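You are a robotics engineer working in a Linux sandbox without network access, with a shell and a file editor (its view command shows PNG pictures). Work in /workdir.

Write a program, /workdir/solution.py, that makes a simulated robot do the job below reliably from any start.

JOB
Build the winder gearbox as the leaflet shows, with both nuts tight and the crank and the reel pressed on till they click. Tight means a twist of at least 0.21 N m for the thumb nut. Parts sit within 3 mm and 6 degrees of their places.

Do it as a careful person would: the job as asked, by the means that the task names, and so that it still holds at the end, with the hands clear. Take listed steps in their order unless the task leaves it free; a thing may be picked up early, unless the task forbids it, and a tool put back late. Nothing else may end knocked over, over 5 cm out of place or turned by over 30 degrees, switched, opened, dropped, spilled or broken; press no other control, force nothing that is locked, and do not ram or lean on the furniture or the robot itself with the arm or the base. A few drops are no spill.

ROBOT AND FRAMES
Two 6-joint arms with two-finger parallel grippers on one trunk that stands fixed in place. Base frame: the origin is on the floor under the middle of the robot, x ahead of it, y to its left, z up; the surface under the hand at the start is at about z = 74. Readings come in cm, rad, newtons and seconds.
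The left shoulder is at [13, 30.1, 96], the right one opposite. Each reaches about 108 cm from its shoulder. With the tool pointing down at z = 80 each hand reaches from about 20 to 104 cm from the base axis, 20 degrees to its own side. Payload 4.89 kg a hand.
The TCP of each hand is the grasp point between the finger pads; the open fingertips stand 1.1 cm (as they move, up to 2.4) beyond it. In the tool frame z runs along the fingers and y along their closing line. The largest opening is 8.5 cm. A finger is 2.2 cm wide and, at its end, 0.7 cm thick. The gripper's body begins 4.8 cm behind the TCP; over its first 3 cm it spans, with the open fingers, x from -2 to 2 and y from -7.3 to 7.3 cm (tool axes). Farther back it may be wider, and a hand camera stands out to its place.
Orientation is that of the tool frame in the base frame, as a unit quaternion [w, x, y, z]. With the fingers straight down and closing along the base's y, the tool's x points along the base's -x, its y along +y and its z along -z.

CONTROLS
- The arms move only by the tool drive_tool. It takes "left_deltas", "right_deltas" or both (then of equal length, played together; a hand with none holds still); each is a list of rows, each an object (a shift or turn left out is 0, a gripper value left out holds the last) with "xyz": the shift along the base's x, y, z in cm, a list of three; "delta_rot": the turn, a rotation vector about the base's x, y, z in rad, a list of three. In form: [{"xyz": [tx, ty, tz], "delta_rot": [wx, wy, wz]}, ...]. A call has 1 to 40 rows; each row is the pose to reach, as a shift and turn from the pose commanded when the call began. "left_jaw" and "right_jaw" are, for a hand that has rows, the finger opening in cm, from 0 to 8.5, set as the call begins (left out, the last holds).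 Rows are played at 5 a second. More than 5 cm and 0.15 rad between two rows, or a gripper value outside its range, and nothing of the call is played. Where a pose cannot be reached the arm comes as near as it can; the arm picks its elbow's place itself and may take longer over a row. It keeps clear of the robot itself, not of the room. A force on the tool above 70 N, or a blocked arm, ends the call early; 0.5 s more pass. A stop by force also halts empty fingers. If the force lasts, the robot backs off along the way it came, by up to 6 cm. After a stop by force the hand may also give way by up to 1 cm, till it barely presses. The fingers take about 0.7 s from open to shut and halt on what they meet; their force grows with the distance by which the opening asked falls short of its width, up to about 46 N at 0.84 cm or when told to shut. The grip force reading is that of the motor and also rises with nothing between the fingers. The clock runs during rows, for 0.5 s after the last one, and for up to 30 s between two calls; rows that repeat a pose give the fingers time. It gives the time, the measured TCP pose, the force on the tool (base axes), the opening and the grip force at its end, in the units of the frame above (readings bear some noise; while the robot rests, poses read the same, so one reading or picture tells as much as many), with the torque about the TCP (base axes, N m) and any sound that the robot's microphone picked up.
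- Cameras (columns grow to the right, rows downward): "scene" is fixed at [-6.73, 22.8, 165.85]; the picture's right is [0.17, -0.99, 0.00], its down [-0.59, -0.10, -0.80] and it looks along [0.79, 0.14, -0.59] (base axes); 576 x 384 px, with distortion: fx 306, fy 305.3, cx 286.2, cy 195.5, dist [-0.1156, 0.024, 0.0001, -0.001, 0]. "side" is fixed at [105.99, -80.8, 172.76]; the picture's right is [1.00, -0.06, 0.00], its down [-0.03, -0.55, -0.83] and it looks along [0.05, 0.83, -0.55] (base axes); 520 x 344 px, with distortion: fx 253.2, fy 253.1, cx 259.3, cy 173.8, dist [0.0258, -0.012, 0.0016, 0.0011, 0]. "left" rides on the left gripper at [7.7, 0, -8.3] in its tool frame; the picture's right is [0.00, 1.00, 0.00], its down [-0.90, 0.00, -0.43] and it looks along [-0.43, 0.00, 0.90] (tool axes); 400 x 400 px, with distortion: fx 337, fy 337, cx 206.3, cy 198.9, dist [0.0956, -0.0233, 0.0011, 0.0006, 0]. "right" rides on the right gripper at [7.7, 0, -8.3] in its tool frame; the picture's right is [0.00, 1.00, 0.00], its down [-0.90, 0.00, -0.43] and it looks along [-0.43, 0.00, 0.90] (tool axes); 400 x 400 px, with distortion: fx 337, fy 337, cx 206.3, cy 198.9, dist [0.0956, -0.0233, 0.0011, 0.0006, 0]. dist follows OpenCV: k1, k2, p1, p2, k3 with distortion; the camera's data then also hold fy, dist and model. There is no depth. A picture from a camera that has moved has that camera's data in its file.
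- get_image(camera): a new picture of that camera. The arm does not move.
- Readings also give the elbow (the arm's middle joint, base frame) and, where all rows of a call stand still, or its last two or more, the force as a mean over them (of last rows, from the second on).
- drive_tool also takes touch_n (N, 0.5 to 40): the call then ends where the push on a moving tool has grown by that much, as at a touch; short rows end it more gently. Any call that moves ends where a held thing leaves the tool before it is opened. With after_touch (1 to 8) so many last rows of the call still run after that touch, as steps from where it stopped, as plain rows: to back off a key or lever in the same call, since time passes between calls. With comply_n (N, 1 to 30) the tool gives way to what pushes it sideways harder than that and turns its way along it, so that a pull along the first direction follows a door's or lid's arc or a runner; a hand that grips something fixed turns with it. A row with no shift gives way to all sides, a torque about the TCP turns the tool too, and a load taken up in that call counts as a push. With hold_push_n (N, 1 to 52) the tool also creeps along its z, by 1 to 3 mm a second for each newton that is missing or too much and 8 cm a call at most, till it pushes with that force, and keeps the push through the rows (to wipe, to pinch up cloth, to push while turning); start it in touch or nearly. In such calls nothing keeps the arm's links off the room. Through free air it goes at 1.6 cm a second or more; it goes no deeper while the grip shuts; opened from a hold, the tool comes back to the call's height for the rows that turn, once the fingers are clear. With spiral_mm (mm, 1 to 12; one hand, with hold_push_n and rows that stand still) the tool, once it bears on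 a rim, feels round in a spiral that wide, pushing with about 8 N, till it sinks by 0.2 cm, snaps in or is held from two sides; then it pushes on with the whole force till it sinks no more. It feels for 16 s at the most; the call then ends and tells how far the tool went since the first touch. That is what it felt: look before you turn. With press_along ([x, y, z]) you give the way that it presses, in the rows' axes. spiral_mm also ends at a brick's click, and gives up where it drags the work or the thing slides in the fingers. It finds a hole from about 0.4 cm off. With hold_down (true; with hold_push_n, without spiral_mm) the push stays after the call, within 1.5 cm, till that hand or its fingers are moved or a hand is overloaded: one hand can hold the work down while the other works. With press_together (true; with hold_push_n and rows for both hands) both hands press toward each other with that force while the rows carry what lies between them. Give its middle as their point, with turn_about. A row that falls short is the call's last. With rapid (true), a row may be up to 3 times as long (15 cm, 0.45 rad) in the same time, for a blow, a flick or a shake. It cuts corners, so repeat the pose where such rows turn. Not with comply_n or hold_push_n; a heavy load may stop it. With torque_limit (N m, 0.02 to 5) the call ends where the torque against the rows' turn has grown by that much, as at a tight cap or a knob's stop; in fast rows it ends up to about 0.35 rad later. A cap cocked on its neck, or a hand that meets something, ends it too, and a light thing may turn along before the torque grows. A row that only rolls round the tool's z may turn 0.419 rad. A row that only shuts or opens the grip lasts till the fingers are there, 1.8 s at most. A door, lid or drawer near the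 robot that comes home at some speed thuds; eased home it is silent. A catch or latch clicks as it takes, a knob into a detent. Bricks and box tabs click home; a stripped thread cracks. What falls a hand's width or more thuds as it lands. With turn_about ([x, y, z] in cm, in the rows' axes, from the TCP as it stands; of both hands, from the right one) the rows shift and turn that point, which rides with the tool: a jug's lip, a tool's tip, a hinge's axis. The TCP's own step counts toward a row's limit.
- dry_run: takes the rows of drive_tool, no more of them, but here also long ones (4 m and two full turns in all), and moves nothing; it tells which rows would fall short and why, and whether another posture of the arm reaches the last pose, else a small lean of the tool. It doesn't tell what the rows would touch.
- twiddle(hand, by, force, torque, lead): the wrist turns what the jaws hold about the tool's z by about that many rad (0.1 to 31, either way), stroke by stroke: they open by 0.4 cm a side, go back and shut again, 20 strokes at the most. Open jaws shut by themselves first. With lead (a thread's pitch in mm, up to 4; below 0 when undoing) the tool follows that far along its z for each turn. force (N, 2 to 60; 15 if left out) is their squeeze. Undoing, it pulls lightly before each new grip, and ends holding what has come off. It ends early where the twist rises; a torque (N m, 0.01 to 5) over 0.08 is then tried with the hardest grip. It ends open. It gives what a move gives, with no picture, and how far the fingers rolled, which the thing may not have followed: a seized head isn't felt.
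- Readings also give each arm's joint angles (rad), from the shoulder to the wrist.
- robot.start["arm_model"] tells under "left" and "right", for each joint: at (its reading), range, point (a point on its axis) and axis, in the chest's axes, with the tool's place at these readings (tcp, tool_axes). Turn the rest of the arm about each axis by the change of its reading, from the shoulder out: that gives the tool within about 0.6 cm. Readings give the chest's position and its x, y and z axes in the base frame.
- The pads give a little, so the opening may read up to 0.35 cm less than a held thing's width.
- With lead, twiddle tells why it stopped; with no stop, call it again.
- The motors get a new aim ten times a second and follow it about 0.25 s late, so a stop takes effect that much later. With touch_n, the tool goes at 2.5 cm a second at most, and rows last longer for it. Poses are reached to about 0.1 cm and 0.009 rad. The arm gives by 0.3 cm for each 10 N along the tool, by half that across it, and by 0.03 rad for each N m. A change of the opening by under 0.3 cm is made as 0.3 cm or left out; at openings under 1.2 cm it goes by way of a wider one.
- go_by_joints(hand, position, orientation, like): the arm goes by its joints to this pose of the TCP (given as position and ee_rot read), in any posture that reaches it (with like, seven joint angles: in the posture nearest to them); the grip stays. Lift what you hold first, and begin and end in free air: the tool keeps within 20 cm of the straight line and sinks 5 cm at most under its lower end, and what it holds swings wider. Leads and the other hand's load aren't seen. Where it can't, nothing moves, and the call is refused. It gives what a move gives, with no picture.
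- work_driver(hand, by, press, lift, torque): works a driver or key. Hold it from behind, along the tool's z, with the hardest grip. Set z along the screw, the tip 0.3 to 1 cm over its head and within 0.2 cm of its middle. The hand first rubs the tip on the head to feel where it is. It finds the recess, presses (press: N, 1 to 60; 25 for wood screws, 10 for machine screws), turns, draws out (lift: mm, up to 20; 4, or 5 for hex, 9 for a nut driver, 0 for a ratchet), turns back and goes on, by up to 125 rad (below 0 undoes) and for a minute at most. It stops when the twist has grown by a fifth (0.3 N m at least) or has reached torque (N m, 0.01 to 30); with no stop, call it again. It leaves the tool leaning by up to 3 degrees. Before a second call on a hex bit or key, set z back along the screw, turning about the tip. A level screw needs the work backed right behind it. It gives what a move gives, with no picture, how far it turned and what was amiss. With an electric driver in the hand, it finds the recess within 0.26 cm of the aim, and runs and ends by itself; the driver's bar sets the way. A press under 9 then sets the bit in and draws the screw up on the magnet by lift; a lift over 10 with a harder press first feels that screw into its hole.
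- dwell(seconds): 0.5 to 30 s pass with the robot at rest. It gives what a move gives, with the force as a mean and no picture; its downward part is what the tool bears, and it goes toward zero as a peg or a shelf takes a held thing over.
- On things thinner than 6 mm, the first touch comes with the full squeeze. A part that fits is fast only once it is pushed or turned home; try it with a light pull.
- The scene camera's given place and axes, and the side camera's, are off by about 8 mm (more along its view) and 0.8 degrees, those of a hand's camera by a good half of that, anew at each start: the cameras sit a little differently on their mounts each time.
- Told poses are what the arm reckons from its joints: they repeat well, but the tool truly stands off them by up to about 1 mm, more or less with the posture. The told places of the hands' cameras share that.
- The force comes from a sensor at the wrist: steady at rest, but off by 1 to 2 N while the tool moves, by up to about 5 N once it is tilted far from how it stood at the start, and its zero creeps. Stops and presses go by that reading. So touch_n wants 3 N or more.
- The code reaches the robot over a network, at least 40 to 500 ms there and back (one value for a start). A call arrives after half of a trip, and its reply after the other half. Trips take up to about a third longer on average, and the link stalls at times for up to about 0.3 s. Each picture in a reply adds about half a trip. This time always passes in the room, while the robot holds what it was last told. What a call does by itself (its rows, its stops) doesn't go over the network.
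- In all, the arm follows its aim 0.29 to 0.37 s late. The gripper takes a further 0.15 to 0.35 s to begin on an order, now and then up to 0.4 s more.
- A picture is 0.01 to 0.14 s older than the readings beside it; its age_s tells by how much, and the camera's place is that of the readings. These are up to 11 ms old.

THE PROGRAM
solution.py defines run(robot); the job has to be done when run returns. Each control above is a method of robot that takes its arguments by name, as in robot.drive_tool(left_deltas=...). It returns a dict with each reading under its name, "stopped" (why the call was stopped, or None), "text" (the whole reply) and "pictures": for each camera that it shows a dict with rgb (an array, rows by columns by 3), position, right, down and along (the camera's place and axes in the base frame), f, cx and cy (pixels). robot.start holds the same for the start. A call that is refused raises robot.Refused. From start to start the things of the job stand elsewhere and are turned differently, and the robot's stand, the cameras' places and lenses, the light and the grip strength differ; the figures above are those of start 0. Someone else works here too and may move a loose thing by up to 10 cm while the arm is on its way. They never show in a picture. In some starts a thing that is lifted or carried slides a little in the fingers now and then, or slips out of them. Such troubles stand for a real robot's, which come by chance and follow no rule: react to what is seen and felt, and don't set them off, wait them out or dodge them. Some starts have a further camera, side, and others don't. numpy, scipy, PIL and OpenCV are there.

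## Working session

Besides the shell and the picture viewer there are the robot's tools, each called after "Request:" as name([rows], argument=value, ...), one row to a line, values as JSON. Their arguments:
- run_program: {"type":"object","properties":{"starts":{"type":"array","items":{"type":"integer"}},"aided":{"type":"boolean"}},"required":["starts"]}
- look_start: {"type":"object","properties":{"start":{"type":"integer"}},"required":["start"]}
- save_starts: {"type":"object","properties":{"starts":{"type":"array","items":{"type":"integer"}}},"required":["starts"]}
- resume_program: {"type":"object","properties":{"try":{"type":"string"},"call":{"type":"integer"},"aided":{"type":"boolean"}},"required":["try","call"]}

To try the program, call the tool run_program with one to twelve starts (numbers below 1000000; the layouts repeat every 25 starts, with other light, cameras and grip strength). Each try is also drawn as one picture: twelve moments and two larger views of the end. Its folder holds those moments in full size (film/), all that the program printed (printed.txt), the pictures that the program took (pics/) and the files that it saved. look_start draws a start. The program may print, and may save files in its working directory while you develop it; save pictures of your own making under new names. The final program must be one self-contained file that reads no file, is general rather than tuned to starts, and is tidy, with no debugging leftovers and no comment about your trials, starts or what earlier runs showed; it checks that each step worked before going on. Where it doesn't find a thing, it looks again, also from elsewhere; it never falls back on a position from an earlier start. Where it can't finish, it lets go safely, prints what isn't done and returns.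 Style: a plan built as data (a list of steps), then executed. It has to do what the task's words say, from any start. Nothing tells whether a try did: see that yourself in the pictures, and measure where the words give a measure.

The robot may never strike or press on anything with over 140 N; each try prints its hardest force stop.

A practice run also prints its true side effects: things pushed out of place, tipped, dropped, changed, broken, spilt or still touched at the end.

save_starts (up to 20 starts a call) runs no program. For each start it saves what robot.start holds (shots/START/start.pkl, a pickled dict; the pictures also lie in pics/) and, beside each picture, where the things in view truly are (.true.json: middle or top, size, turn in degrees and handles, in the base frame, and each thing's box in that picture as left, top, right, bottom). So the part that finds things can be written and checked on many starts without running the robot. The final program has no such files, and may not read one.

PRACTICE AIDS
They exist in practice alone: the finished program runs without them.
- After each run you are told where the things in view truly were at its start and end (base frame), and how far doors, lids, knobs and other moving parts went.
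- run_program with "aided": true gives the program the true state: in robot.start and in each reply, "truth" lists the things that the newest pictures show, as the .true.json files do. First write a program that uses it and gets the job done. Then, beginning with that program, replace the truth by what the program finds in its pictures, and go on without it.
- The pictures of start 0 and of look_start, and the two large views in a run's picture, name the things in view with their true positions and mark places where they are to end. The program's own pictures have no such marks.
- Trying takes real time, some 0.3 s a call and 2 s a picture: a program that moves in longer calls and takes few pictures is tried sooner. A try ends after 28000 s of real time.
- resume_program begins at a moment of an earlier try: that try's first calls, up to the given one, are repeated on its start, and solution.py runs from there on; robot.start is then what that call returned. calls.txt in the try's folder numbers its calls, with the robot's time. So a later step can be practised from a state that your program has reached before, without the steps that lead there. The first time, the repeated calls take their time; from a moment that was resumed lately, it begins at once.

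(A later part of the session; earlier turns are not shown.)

```bash
cd /workdir; ls; wc -l src/* dev/*
```

```text
dev
pics
runs
shots
solution.py
src
start0
     93 src/a_core.py
    149 src/b_view.py
    125 src/c_kit.py
    138 src/d_arm.py
    137 src/e_parts.py
    311 src/f_see.py
    153 src/g_grasp.py
  12317 dev/a.png
  10010 dev/b.png
     51 dev/ba.py
     46 dev/bot1.py
      3 dev/bx.sh
  11547 dev/c.png
      6 dev/cal.pkl
     11 dev/crops.py
      6 dev/env.py
     20 dev/ex1.py
     27 dev/ex2.py
     35 dev/ex3.py
     19 dev/fing.py
     40 dev/fing2.py
    235 dev/fit.pkl
     22 dev/kin.py
     47 dev/lib0.py
     27 dev/m1.py
     13 dev/m2.py
     13 dev/m3.py
     17 dev/m4.py
     13 dev/m5.py
     18 dev/mont.py
     30 dev/off.py
      8 dev/ov.py
     16 dev/t_cal.py
     32 dev/t_col.py
     15 dev/t_rec.py
     27 dev/t_sur.py
     29 dev/tune.py
     86 dev/xp.py
  35892 total
```

```bash
cd /workdir; cat src/a_core.py src/b_view.py src/c_kit.py
```

```text
"""Builds the winder gearbox of the leaflet with one arm and its hand camera.

Lengths are in cm, angles in rad, forces in N.  Once the base plate is found, all work is
done in the kit's frame: origin on the board under the middle of the plate, x toward the
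blue mark, y toward the cover's rest, z up.
"""
from dataclasses import dataclass, field

import cv2
import numpy as np
from scipy import ndimage
from scipy.optimize import least_squares
from scipy.spatial.transform import Rotation

# ---------------------------------------------------------------- geometry

X, Y, Z = np.eye(3)
DOWN = np.diag([-1.0, 1.0, -1.0])          # the tool's axes with the fingers straight down


class Trouble(Exception):
    """A step did not go as it should."""


def unit(v):
    v = np.asarray(v, float)
    return v / np.maximum(np.linalg.norm(v, axis=-1, keepdims=True), 1e-12)


def turn(rotvec):
    return Rotation.from_rotvec(rotvec).as_matrix()


def rotvec(matrix):
    return Rotation.from_matrix(matrix).as_rotvec()


def wrap(angle):
    return (angle + np.pi) % (2 * np.pi) - np.pi


def heading(v):
    return np.arctan2(v[..., 1], v[..., 0])


def level(angle):
    """The horizontal unit vector(s) with this heading."""
    return np.stack([np.cos(angle), np.sin(angle), np.zeros_like(angle)], -1)


def swing(a, b):
    """The rotation vector of the shortest turn from direction a to direction b."""
    axis = np.cross(a, b)
    sine = np.linalg.norm(axis)
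    if sine < 1e-9:
        return np.zeros(3) if a @ b > 0 else np.pi * unit(np.cross(a, [0.6, 0.8, 0.1]))
    return axis / sine * np.arctan2(sine, a @ b)


class Pose:
    """A place p and axes R (columns); `a @ b` chains poses, `a(points)` maps points."""

    def __init__(self, p=(0, 0, 0), R=np.eye(3)):
        self.p, self.R = np.array(p, float), np.array(R, float)

    def __matmul__(self, other):
        return Pose(self(other.p), self.R @ other.R)

    def __call__(self, points):
        return np.asarray(points, float) @ self.R.T + self.p

    def local(self, points):
        return (np.asarray(points, float) - self.p) @ self.R

    def inverse(self):
        return Pose(-self.p @ self.R, self.R.T)

    def shifted(self, by):
        return Pose(self.p + by, self.R)

    def turned(self, by, about):
        R = turn(by)
        return Pose(about + R @ (self.p - about), R @ self.R)

    @property
    def axis(self):
        return self.R[:, 2]

    @property
    def tilt(self):
        return np.arccos(np.clip(self.R[2, 2], -1, 1))


# ---------------------------------------------------------------- pictures

MOUNT = Pose([7.7, 0.0, -8.3], turn([-0.3488, -0.3488, 1.5424]))   # the camera in the tool frame


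def finger_tip(jaw):
    """How far the finger tips stand beyond the TCP at this opening."""
    return np.sqrt(33.05 - (jaw / 2 - 0.55) ** 2) - 3.3


class View:
    """One picture of a hand's camera, with the tool's pose and the opening at that time."""

    def __init__(self, picture, jaw, frame, mount):
        self.rgb = np.asarray(picture["rgb"], np.float32)
        self.focal = np.array([picture["f"], picture.get("fy", picture["f"])], float)
        self.centre = np.array([picture["cx"], picture["cy"]], float)
        self.dist = np.array(picture.get("dist", np.zeros(5)), float)
        axes = np.column_stack([picture["right"], picture["down"], picture["along"]])
        self.tool_in_base = Pose(picture["position"], turn(rotvec(axes))) @ MOUNT.inverse()
        self.jaw = jaw
        self.size = np.array(self.rgb.shape[1::-1])
        smooth = cv2.GaussianBlur(self.rgb, (0, 0), 0.6)
        red, green, blue = np.moveaxis(smooth, -1, 0)
        self.tones = np.dstack([(red + green + blue) / 3, red - green, (red + green) / 2 - blue])
        self.shades = {}
        self.place(frame, mount)

    def place(self, frame, mount):
        self.tool = frame.inverse() @ self.tool_in_base
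        self.camera = self.tool @ mount

    def project(self, points, camera=None):
        local = (camera or self.camera).local(points)
        xy = local[..., :2] / np.maximum(local[..., 2:], 0.1)
        x, y = np.moveaxis(np.clip(xy, -1.5, 1.5), -1, 0)
        k1, k2, p1, p2, k3 = self.dist
        r2 = x * x + y * y
        gain = 1 + r2 * (k1 + r2 * (k2 + r2 * k3))
        return np.stack([x * gain + 2 * p1 * x * y + p2 * (r2 + 2 * x * x),
                         y * gain + 2 * p2 * x * y + p1 * (r2 + 2 * y * y)], -1) * self.focal + self.centre

    def rays(self, pixels):
        matrix = np.array([[self.focal[0], 0, self.centre[0]], [0, self.focal[1], self.centre[1]], [0, 0, 1]])
        xy = cv2.undistortPoints(np.array(pixels, float).reshape(-1, 1, 2), matrix, self.dist)[:, 0]
        return unit(np.column_stack([xy, np.ones(len(xy))])) @ self.camera.R.T

    def on_plane(self, pixels, z):
        rays = self.rays(pixels)
        return self.camera.p + rays * ((z - self.camera.p[2]) / np.minimum(rays[:, 2:], -1e-3))

    def scale(self, point):
        """Pixels per cm at this point."""
        return self.focal[0] / np.linalg.norm(point - self.camera.p)

    def within(self, pixels, margin=3):
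        return np.all((pixels >= margin) & (pixels <= self.size - 1 - margin), -1)

    def sample(self, image, pixels):
        grid = np.asarray(pixels, np.float32)
        flat = grid.reshape(len(grid), -1, 2)
        values = cv2.remap(image, flat, None, cv2.INTER_LINEAR, borderMode=cv2.BORDER_REPLICATE)
        return values.reshape(grid.shape[:-1] + image.shape[2:])

    def paint(self, clouds, grow=0):
        """The mask of the pixels that the convex hulls of these point clouds cover."""
        mask = np.zeros(self.rgb.shape[:2], np.uint8)
        for cloud in clouds:
            hull = cv2.convexHull(np.int32(self.project(cloud) * 16))
            cv2.fillConvexPoly(mask, hull, 1, shift=4)
        return cv2.dilate(mask, np.ones((2 * grow + 1,) * 2, np.uint8)) > 0


@dataclass
class Edges:
    """Points on a thing's edges, each with the edge's direction and its outward side."""
    points: np.ndarray
    along: np.ndarray
    outward: np.ndarray
    contrast: np.ndarray        # the outward change of tones to look for; all 0 for any change

    @staticmethod
    def line(a, b, outward, count, contrast=(0, 0, 0)):
        rows = (np.tile(np.array(v, float), (count, 1)) for v in (unit(np.subtract(b, a)), outward, contrast))
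        return Edges(np.linspace(a, b, count), *rows)

    @staticmethod
    def circle(centre, radius, angles, contrast=(0, 0, 0)):
        return Edges(centre + radius * level(angles), level(angles + np.pi / 2), level(angles),
                     np.tile(np.array(contrast, float), (len(angles), 1)))

    @staticmethod
    def join(parts):
        return Edges(*(np.concatenate(column) for column in zip(*(vars(e).values() for e in parts))))

    def __getitem__(self, keep):
        return Edges(*(column[keep] for column in vars(self).values()))


BRIGHTER = (1, 0, 0)


class Match:
    """Where a view shows these edges, searched within `reach` pixels across each of them."""
    STEP, FAINT = 0.5, 2.5

    def __init__(self, view, edges, pose, reach, image=None):
        pixels = view.project(pose(edges.points))
        along = view.project(pose(edges.points + 0.02 * edges.along)) - pixels
        outward = view.project(pose(edges.points + 0.02 * edges.outward)) - pixels
        normal = unit(along[:, ::-1] * [1, -1])
        normal[(normal * outward).sum(1) < 0] *= -1
        seen = view.within(pixels, reach + 2)
        edges, pixels, normal = edges[seen], pixels[seen], normal[seen]
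        self.view, self.count = view, len(pixels)
        if not self.count:
            self.points, self.pixels, self.normal, self.weight = np.zeros((0, 3)), pixels, normal, np.zeros(0)
            return
        steps = np.arange(-reach - 1.5, reach + 1.6, self.STEP)
        profile = view.sample(view.tones if image is None else image, pixels[:, None] + steps[:, None] * normal[:, None])
        slope = (profile[:, 3:] + profile[:, 2:-1] - profile[:, 1:-2] - profile[:, :-3]) / (4 * self.STEP)
        steps = (steps[3:] + steps[:-3]) / 2
        signed = (slope * edges.contrast[:, None]).sum(-1)
        strength = np.where(edges.contrast.any(1)[:, None], signed, np.linalg.norm(slope, axis=-1))
        before, here, after = strength[:, :-2], strength[:, 1:-1], strength[:, 2:]
        peaks = np.where((here >= before) & (here > after), np.maximum(here, 0), 0)
        best = np.argmax(peaks * np.exp(-0.8 * (steps[1:-1] / reach) ** 2), 1)
        rows = np.arange(self.count)
        before, here, after = before[rows, best], here[rows, best], after[rows, best]
        offset = steps[best + 1] + self.STEP * (before - after) / (2 * np.minimum(before - 2 * here + after, -1e-6))
        found = peaks[rows, best] > self.FAINT
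        self.points, self.normal = edges.points[found], normal[found]
        self.pixels = (pixels + offset[:, None] * normal)[found]
        self.weight = np.minimum(here[found] / 14, 1)

    def misses(self, pose, camera=None):
        """How far each edge point of the thing at this pose lies from where it was seen."""
        return ((self.view.project(pose(self.points), camera) - self.pixels) * self.normal).sum(1)

    def support(self, pose):
        """How many of the edge points the picture bears out."""
        return float(np.sum(np.sqrt(self.weight) * np.exp(-0.5 * (self.misses(pose) / 0.7) ** 2)))


def soften(misses, scale):
    """Residuals whose squares sum to a Cauchy loss, so that stray edges count little."""
    return np.sign(misses) * scale * np.sqrt(np.log1p((misses / scale) ** 2))


# ---------------------------------------------------------------- the kit and the calibration

PLATE_TOP, PLATE_HALF = 2.0, np.array([12.5, 3.5])
MARK_X, MARK_Y, MARK_Z, MARK_HALF = 5.7, -2.8, 2.03, np.array([1.3, 0.4])
AXLE_X, STUD_X = (-5.7, -1.9, 1.9, 5.7), (-11.2, 11.2)
REDDER, BLUER = np.array([0, 1.0, 0]), np.array([0, 0, -1.0])


def blobs(mask):
    """The connected patches of a mask, each as an array of its pixels."""
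    labels, _ = ndimage.label(mask)
    for number, box in enumerate(ndimage.find_objects(labels), 1):
        rows, columns = np.nonzero(labels[box] == number)
        yield np.column_stack([columns + box[1].start, rows + box[0].start])


def spot_plate(view, z):
    """The kit's frame from a view that shows the plate's red and blue mark at about height z."""
    red, green, blue = np.moveaxis(cv2.GaussianBlur(view.rgb, (0, 0), 0.7) + 8, -1, 0)

    def marks(mask):
        for pixels in blobs(mask):
            spots = view.on_plane(pixels, z)
            if len(pixels) >= 8 and 1.3 < np.linalg.norm(np.ptp(spots, axis=0)) < 5:
                yield spots.mean(0)

    xs = np.linspace(-9, 9, 13)
    plate = np.array([[x, y, PLATE_TOP] for x in xs for y in (-1.4, 1.4, 2.6)])
    board = np.array([[x, 7.0, 0] for x in xs])
    blue_marks = list(marks((blue > 1.45 * red) & (blue > 1.2 * green)))
    for a in marks((red > 1.5 * green) & (red > 1.35 * blue) & (green < 1.25 * blue)):
        for b in blue_marks:
            if abs(np.linalg.norm(b - a) - 2 * MARK_X) > 1.3:
                continue
            axes = turn(heading(b - a) * Z)
            frame = Pose((a + b) / 2 - axes @ [0, MARK_Y, MARK_Z], axes)
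            on, beside = (view.sample(view.rgb, view.project(frame(p)))[:, 0] for p in (plate, board))
            if np.percentile(on, 80) < 0.75 * np.percentile(beside, 75):
                return frame
    return None


def mark_edges():
    lines = []
    for x, colour in ((-MARK_X, REDDER), (MARK_X, BLUER)):
        middle = np.array([x, MARK_Y, MARK_Z])
        for side in (-1, 1):
            a, b = middle + side * MARK_HALF[1] * Y, middle + side * MARK_HALF[0] * X
            lines += [Edges.line(a - X, a + X, side * Y, 8, -colour),
                      Edges.line(b - 0.2 * Y, b + 0.2 * Y, side * X, 5, -colour)]
    return Edges.join(lines)


def plate_edges(eye):
    """The plate's outline, where it stands out against the board when seen from eye."""
    lines = []
    for outward, along, half, length in ((X, Y, PLATE_HALF[0], 1.6), (Y, X, PLATE_HALF[1], 9.5)):
        for side in (-1, 1):
            middle = side * half * outward + PLATE_TOP * Z
            if side * outward @ (eye - middle) < -2:
                lines.append(Edges.line(middle - length * along, middle + length * along,
                                        side * outward, int(4 + 1.5 * length), BRIGHTER))
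    return Edges.join(lines + [mark_edges()])


def finger_edges(jaw):
    """The outline of the pads in the tool frame; their rounded tips are seen set back."""
    tip, lines = finger_tip(jaw), []
    for side in (-1, 1):
        y = side * jaw / 2
        lines += [Edges.line([0.88, y + 0.15 * side, tip], [0.88, y + 0.5 * side, tip], Z, 5, BRIGHTER),
                  Edges.line([0.55, y, tip], [-0.55, y, tip], -side * Y, 4, BRIGHTER),
                  Edges.line([-1.1, y, tip - 0.7], [-1.1, y, tip - 2.7], -side * Y, 4, BRIGHTER)]
    return Edges.join(lines)


def finger_clouds(jaw):
    """Point clouds in the tool frame whose hulls hold the fingers as the camera sees them."""
    tip = finger_tip(jaw)
    pieces = ([(1.1, 0, 0.75, 0), (1.1, 0, 0.75, 3.8)],
              [(0.8, 0.5, 1.0, 0.5), (0.8, 0.5, 1.4, 1.2), (0.9, 0.5, 1.6, 3.5)],
              [(1.8, 0.1, 1.5, 3.6), (1.8, 0.1, 3.2, 4.3), (1.8, 0.1, 4.2, 5.6), (1.8, 0.1, 4.5, 7.5)])
    return [np.array([[sx * x, side * (jaw / 2 + y), tip - back]
                      for x, inner, outer, back in piece for y in (inner, outer) for sx in (-1, 1)])
            for side in (-1, 1) for piece in pieces]


def fingers_in(view, grow=1):
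    return view.paint([view.tool(cloud) for cloud in finger_clouds(view.jaw)], grow)


def unhidden(view, edges, pose, mask):
    pixels = np.clip(np.int32(view.project(pose(edges.points)) + 0.5), 0, view.size - 1)
    return edges[~mask[pixels[:, 1], pixels[:, 0]]]


def calibrate(views, frame, mount, reaches=(14, 9, 6, 4, 2.5, 1.5, 1.5)):
    """Fits the kit's frame and the camera's true mount to views of the plate and the fingers."""
    def unpack(v):
        return Pose(v[:3], turn(v[3] * Z)), Pose(MOUNT.p + v[4:7], MOUNT.R @ turn(v[7:]))

    def residuals(v):
        kit, camera = unpack(v)
        rows = [np.sqrt(m.weight) * soften(m.misses(kit, m.view.tool_in_base @ camera), reach / 4) for m in plates]
        rows += [0.5 * np.sqrt(m.weight) * soften(m.misses(Pose(), camera), reach / 4) for m in pads]
        return np.concatenate(rows + [v[4:7] / 0.5, v[7:] / 0.01])

    values = np.r_[frame.p, heading(frame.R[:, 0]), mount.p - MOUNT.p, rotvec(MOUNT.R.T @ mount.R)]
    for reach in reaches:
        frame, mount = unpack(values)
        plates, pads = [], []
        for view in views:
            view.place(frame, mount)
            edges = mark_edges() if reach > 5 else plate_edges(view.camera.p)
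            plates.append(Match(view, unhidden(view, edges, Pose(), fingers_in(view, 4)), Pose(), reach))
            if reach < 7:
                pads.append(Match(view, finger_edges(view.jaw), view.tool, 1.5 * reach))
        values = least_squares(residuals, values, x_scale=np.r_[1, 1, 1, 0.05, 1, 1, 1, 0.05, 0.05, 0.05]).x
    frame, mount = unpack(values)
    for view in views:
        view.place(frame, mount)
    quality = sum(m.support(Pose()) for m in plates) / max(sum(m.count for m in plates), 1)
    return frame, mount, quality
```

```bash
cd /workdir; cat src/d_arm.py src/e_parts.py
```

```text
# ---------------------------------------------------------------- the arm

FLIP = np.diag([1.0, -1.0, -1.0])          # the tool's axes with the fingers down and the camera toward +x


def tool_axes(spin, lean=(0, 0, 0)):
    """Fingers down with the camera toward heading `spin`, then tipped by the rotation vector `lean`."""
    return turn(lean) @ turn(spin * Z) @ FLIP


def spin_and_lean(R):
    lean = swing(-Z, R[:, 2])
    return heading((turn(-lean) @ R)[:, 0]), lean


class Arm:
    """One arm with its elbow up, steered in `frame`."""
    LINKS, SIDE, WRIST, TOOL, ROLL = 81.7, 13.4, 10.0, 24.2, 2.95

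    def __init__(self, robot, hand):
        self.robot, self.hand = robot, hand
        self.hub_in_base = np.add(robot.start["arm_model"][hand]["point"][0], robot.start["chest position"])
        self.sign = -1.0 if hand == "left" else 1.0
        self.frame, self.mount = Pose(), MOUNT
        self.reply, self.bias = robot.start, np.zeros(3)
        self.aim_in_base = self.told

    @property
    def told(self):
        w, x, y, z = self.reply[self.hand + "_ee_rot"]
        return Pose(self.reply[self.hand + "_position"], Rotation.from_quat([x, y, z, w]).as_matrix())

    @property
    def pose(self):
        """Where the tool is, as the last reply tells it."""
        return self.frame.inverse() @ self.told.shifted(self.bias)

    @property
    def aim(self):
        """Where the tool was last sent."""
        return self.frame.inverse() @ self.aim_in_base

    @property
    def hub(self):
        return self.frame.local(self.hub_in_base)

    @property
    def jaw(self):
        return float(self.reply[self.hand + "_gripper_width"])

    @property
    def force(self):
        return np.array(self.reply[self.hand + "_contact_force"]) @ self.frame.R

    def posture(self, p, R):
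        """The reach that the arm has to spare at these poses, and the roll of its last joint."""
        wrist = p - self.TOOL * R[..., 2] - self.hub
        radius = np.hypot(wrist[..., 0], wrist[..., 1])
        azimuth = heading(wrist) - self.sign * np.arcsin(np.minimum(self.SIDE / radius, 1))
        fifth = unit(np.cross(R[..., 2], level(azimuth + np.pi / 2)))
        fourth = wrist - self.WRIST * fifth
        spare = self.LINKS - np.hypot((fourth * level(azimuth)).sum(-1), fourth[..., 2])
        return spare, np.arctan2((fifth * R[..., 1]).sum(-1), -(fifth * R[..., 0]).sum(-1))

    def reaches(self, p, R, margin=0.8):
        spare, roll = self.posture(p, R)
        return (spare > margin) & (np.abs(roll) < self.ROLL)

    def call(self, control, **arguments):
        """Runs a control after which the tool's aim is wherever it has ended."""
        self.reply = getattr(self.robot, control)(**arguments)
        self.aim_in_base = self.told.shifted(self.bias)
        return self.reply

    def drive(self, poses, jaw=None, **options):
        """Plays these poses as rows; tells why the call was stopped, if it was."""
        start, goals = self.aim_in_base, [self.frame @ pose for pose in poses]
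        options[self.hand + "_deltas"] = [{"xyz": (goal.p - start.p).tolist(),
                                           "delta_rot": rotvec(goal.R @ start.R.T).tolist()} for goal in goals]
        if jaw is not None:
            options[self.hand + "_jaw"] = float(np.clip(jaw, 0, 8.5))
        stopped = self.call("drive_tool", **options)["stopped"]
        yielding = "hold_push_n" in options or "comply_n" in options
        if not stopped and not yielding and np.linalg.norm(self.aim_in_base.p - goals[-1].p) < 2:
            self.aim_in_base = goals[-1]
        return stopped

    def path(self, start, goal, step, twist=0.13):
        """Rows from start to goal that roll the tool the way round which its last joint allows."""
        (spin0, lean0), (spin1, lean1) = spin_and_lean(start.R), spin_and_lean(goal.R)
        roll = self.posture(start.p, start.R)[1] - self.posture(goal.p, goal.R)[1]
        spin = wrap(spin1 - spin0)
        if abs(spin) > 0.3:
            spin = roll + wrap(spin - roll)
        count = np.linalg.norm(goal.p - start.p) / step, (abs(spin) + np.linalg.norm(lean1 - lean0)) / twist
        count = max(1, int(np.ceil(max(count))))
        return [Pose(start.p + t * (goal.p - start.p), tool_axes(spin0 + t * spin, lean0 + t * (lean1 - lean0)))
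                for t in np.arange(1, count + 1) / count]

    def go(self, *goals, jaw=None, step=3.5, settle=1, **options):
        """Moves straight from goal to goal; tells why it was stopped, if it was."""
        rows, start = [], self.aim
        for goal in goals:
            rows += self.path(start, goal, step)
            start = goal
        rows += [start] * settle
        while rows:
            turned = np.cumsum([np.linalg.norm(rotvec(b.R @ a.R.T)) for a, b in zip([self.aim] + rows, rows)])
            count = min(40, int(np.sum(turned < 2.8)))
            stopped = self.drive(rows[:count], jaw, **options)
            if stopped:
                return stopped
            rows = rows[count:]
        return None

    def set_jaw(self, jaw):
        return self.drive([self.aim] * 2, jaw)

    def look(self):
        """A picture from the hand's camera; the tool must rest in free air."""
        picture = self.robot.get_image(camera=self.hand)["pictures"][self.hand]
        view = View(picture, self.jaw, self.frame, self.mount)
        self.bias = view.tool_in_base.p - self.told.p
        self.aim_in_base = view.tool_in_base
        return view

    def viewpoint(self, target, distance, pixel=(206, 180), spin=None, lowest=10.0):
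        """A reachable pose from which the camera shows the target at this pixel."""
        outward = level(heading(target - self.hub))
        spin = heading(-outward) if spin is None else spin
        ray = self.mount.R @ unit([(pixel[0] - 206) / 337, (pixel[1] - 199) / 337, 1])
        for lean in np.radians(np.arange(0, 55, 5)):
            R = tool_axes(spin, lean * np.cross(outward, Z))
            p = target - R @ (self.mount.p + distance * ray)
            p = p + R @ ray * max(lowest - p[2], 0) / (R @ ray)[2]
            if self.reaches(p, R, 1.5):
                break
        return Pose(p, R)
# ---------------------------------------------------------------- the parts

class Solid:
    """A box, or a cylinder along z, in its owner's frame."""

    def __init__(self, xs, ys, zs, colour=None, is_round=False):
        low, high = np.array([xs, ys, zs], float).T
        self.middle, self.half = (low + high) / 2, (high - low) / 2
        self.colour, self.is_round = colour, is_round
        if is_round:
            rim = level(np.linspace(0, 2 * np.pi, 32, endpoint=False))
        else:
            rim = np.array([[-1, -1, 0], [1, -1, 0], [1, 1, 0], [-1, 1, 0]])
        self.foot, self.head = (self.middle + (rim + end * Z) * self.half for end in (-1, 1))
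        self.cloud = np.vstack([self.foot, self.head])

    def distance(self, points):
        """How far the points lie outside; below 0 inside."""
        beyond = np.abs(points - self.middle)
        if self.is_round:
            beyond = np.stack([np.hypot(beyond[..., 0], beyond[..., 1]), beyond[..., 2]], -1) - self.half[1:]
        else:
            beyond = beyond - self.half
        return np.linalg.norm(np.maximum(beyond, 0), axis=-1) + np.minimum(beyond.max(-1), 0)


def disc(radius, foot, head, colour=None, x=0.0):
    return Solid((x - radius, x + radius), (-radius, radius), (foot, head), colour, True)


@dataclass
class Band:
    """A stretch of a part, from `foot` to `head`, that the fingers may take across its `width`."""
    width: float
    foot: float
    head: float
    floor: float = -np.inf          # the fingers must stay above this height
    spread: float = 0.15            # half the width over which a pad must bear on it
    x: float = 0.0
    cost: float = 0.0


@dataclass(eq=False)
class Kind:
    """A kind of part.  Its frame has the origin in the middle of its underside and z along its bore."""
    name: str
    solids: list
    bands: tuple = ()
    bores: tuple = (0.42, 0.42)     # the radius of the bore's mouth below and above
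    gaps: float = 0.0               # the width of the gaps between its teeth or lobes
    reversible: bool = False        # either end may be up
    shiny: bool = False             # upright, its side looks like the wood around it

    def __post_init__(self):
        self.cloud = np.vstack([solid.cloud for solid in self.solids])
        self.height = self.cloud[:, 2].max()
        self.middle = (self.cloud.min(0) + self.cloud.max(0)) / 2
        self.balance = np.average([s.middle for s in self.solids], 0, [s.half.prod() for s in self.solids])
        self.radius = np.linalg.norm(self.cloud - self.middle, axis=1).max()
        self.colours = list(dict.fromkeys(solid.colour for solid in self.solids))
        self.is_round = all(solid.is_round and not solid.middle[0] for solid in self.solids)
        self.skin = np.vstack([solid.middle + (solid.cloud - solid.middle) * [across, across, along]
                               for solid in self.solids
                               for across, along in ((1, 1), (0.7, 1), (0.35, 1), (1, 0.35))])

    def distance(self, points):
        return np.min([solid.distance(points) for solid in self.solids], 0)

    def stances(self):
        """Orientations spread over all the ways in which it may lie, upright first."""
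        step = np.pi / 10 if self.is_round else np.pi / 6
        tilts = np.arange(0, (np.pi / 2 if self.reversible else np.pi) + 0.01, step)
        return [turn(azimuth * Z) @ turn(tilt * Y) @ turn(spin * Z) for tilt in tilts
                for azimuth in np.linspace(0, 2 * np.pi, max(1, round(16 * np.sin(tilt))), endpoint=False)
                for spin in np.arange(0, 0.1 if self.is_round else 6.2, step)]


WHEEL = Band(5.1, 0.05, 0.75, spread=0.4, cost=0.3)
AXLE = Kind("axle", [disc(0.4, 0, 5.0, "white")], [Band(0.8, 2.4, 4.9)], (0, 0), reversible=True, shiny=True)
SHORT_SPACER = Kind("short spacer", [disc(0.72, 0, 1.0, "white")], [Band(1.4, 0.05, 0.95)], reversible=True, shiny=True)
LONG_SPACER = Kind("long spacer", [disc(0.68, 0, 2.0, "green")], [Band(1.4, 0.05, 1.95)], reversible=True)
PILLAR = Kind("pillar", [disc(0.92, 0, 3.1, "white")], [Band(1.8, 0.05, 3.05)], reversible=True, shiny=True)
CRANK_GEAR = Kind("crank gear", [disc(1.5, 0, 0.8, "red"), disc(0.7, 0.8, 5.05, "red")],
                  [Band(1.4, 1.0, 5.0, floor=1.2)], gaps=0.7)
DOUBLE_GEAR = Kind("double gear", [disc(2.5, 0, 0.8, "yellow"), disc(1.55, 0.8, 1.8, "yellow"), disc(0.7, 1.8, 2.0, "yellow")],
                   [Band(3.15, 1.1, 1.8, floor=1.12, spread=0.4), WHEEL], gaps=0.7)
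REEL_GEAR = Kind("reel gear", [disc(2.45, 0, 0.7, "blue"), disc(0.65, 0.7, 3.1, "blue")],
                 [Band(1.4, 1.0, 3.0, floor=1.2), WHEEL], gaps=0.7)
NUT = Kind("thumb nut", [disc(1.33, 0.55, 1.5, "black"), disc(0.8, 0, 0.55, "yellow")],
           [Band(2.8, 0.6, 1.45, spread=0.4)], gaps=0.7)
REEL = Kind("reel", [disc(2.6, 1.95, 2.2, "white"), disc(2.6, 0, 0.25, "white"), disc(1.5, 0.25, 1.95, "white")],
            [Band(5.2, 1.2, 2.2, spread=0.3)], (0.8, 0))
CRANK = Kind("crank", [disc(1.1, 0, 1.4, "orange"), Solid((1.0, 3.8), (-0.65, 0.65), (0.05, 0.65), "orange"),
                       disc(0.55, 0.65, 2.95, "black", 3.2)],
             [Band(2.2, 0.05, 1.4), Band(1.1, 1.0, 2.85, x=3.2)], (0.8, 0))
COVER = Kind("cover", [Solid((-12.5, 12.5), (-2.6, 2.6), (0, 0.6), "teal")], [Band(5.2, 0, 0.6, spread=0.7)], (0, 0))
LOOSE_KINDS = (CRANK_GEAR, DOUBLE_GEAR, REEL_GEAR, SHORT_SPACER, LONG_SPACER, PILLAR, NUT, CRANK, REEL, AXLE)


@dataclass(eq=False)
class Thing:
    kind: Kind
    pose: Pose
    score: float = 1.0

    @property
    def middle(self):
        return self.pose(self.kind.middle)

    def clouds(self):
        return [self.pose(solid.cloud) for solid in self.kind.solids]


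TABLE, BOARD = -1.0, Solid((-34, 34), (-10, 18), (-1, 0))
PLATE = Solid((-12.5, 12.5), (-3.5, 3.5), (0, PLATE_TOP))
RACK = Solid((-30.8, -15.5), (12.4, 14.6), (0, 1.2))
RACK_HOLES = [np.array([x, 13.5, 0]) for x in (-17.15, -21.15, -25.15, -29.15)]
COVER_REST = np.array([0, 12, 1.2])
FIXTURES = Thing(Kind("kit", [PLATE, RACK, Solid((-13.2, 13.2), (-4.2, 4.2), (0, 1.7))]
                      + [disc(0.4, PLATE_TOP, 7.2, x=x) for x in STUD_X]
                      + [Solid((x - 0.8, x + 0.8), (9.6, 14.4), (0, 1.2)) for x in (-8, 8)]
                      + [Solid((x - 1.3, x + 1.3), (-3.2, -2.4), (1.9, MARK_Z), colour)
                         for x, colour in ((-MARK_X, "red"), (MARK_X, "blue"))]), Pose())


def ground(points):
    """The height of the table, the board or the plate under these points."""
    heights = np.full(points.shape[:-1], TABLE)
    for solid in (BOARD, PLATE):
        over = np.all(np.abs(points[..., :2] - solid.middle[:2]) < solid.half[:2], -1)
        heights[over] = solid.middle[2] + solid.half[2]
    return heights


def hovering(points):
    """How far above the ground a part hangs whose skin has these points."""
    return (points[..., 2] - ground(points)).min(-1)
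```

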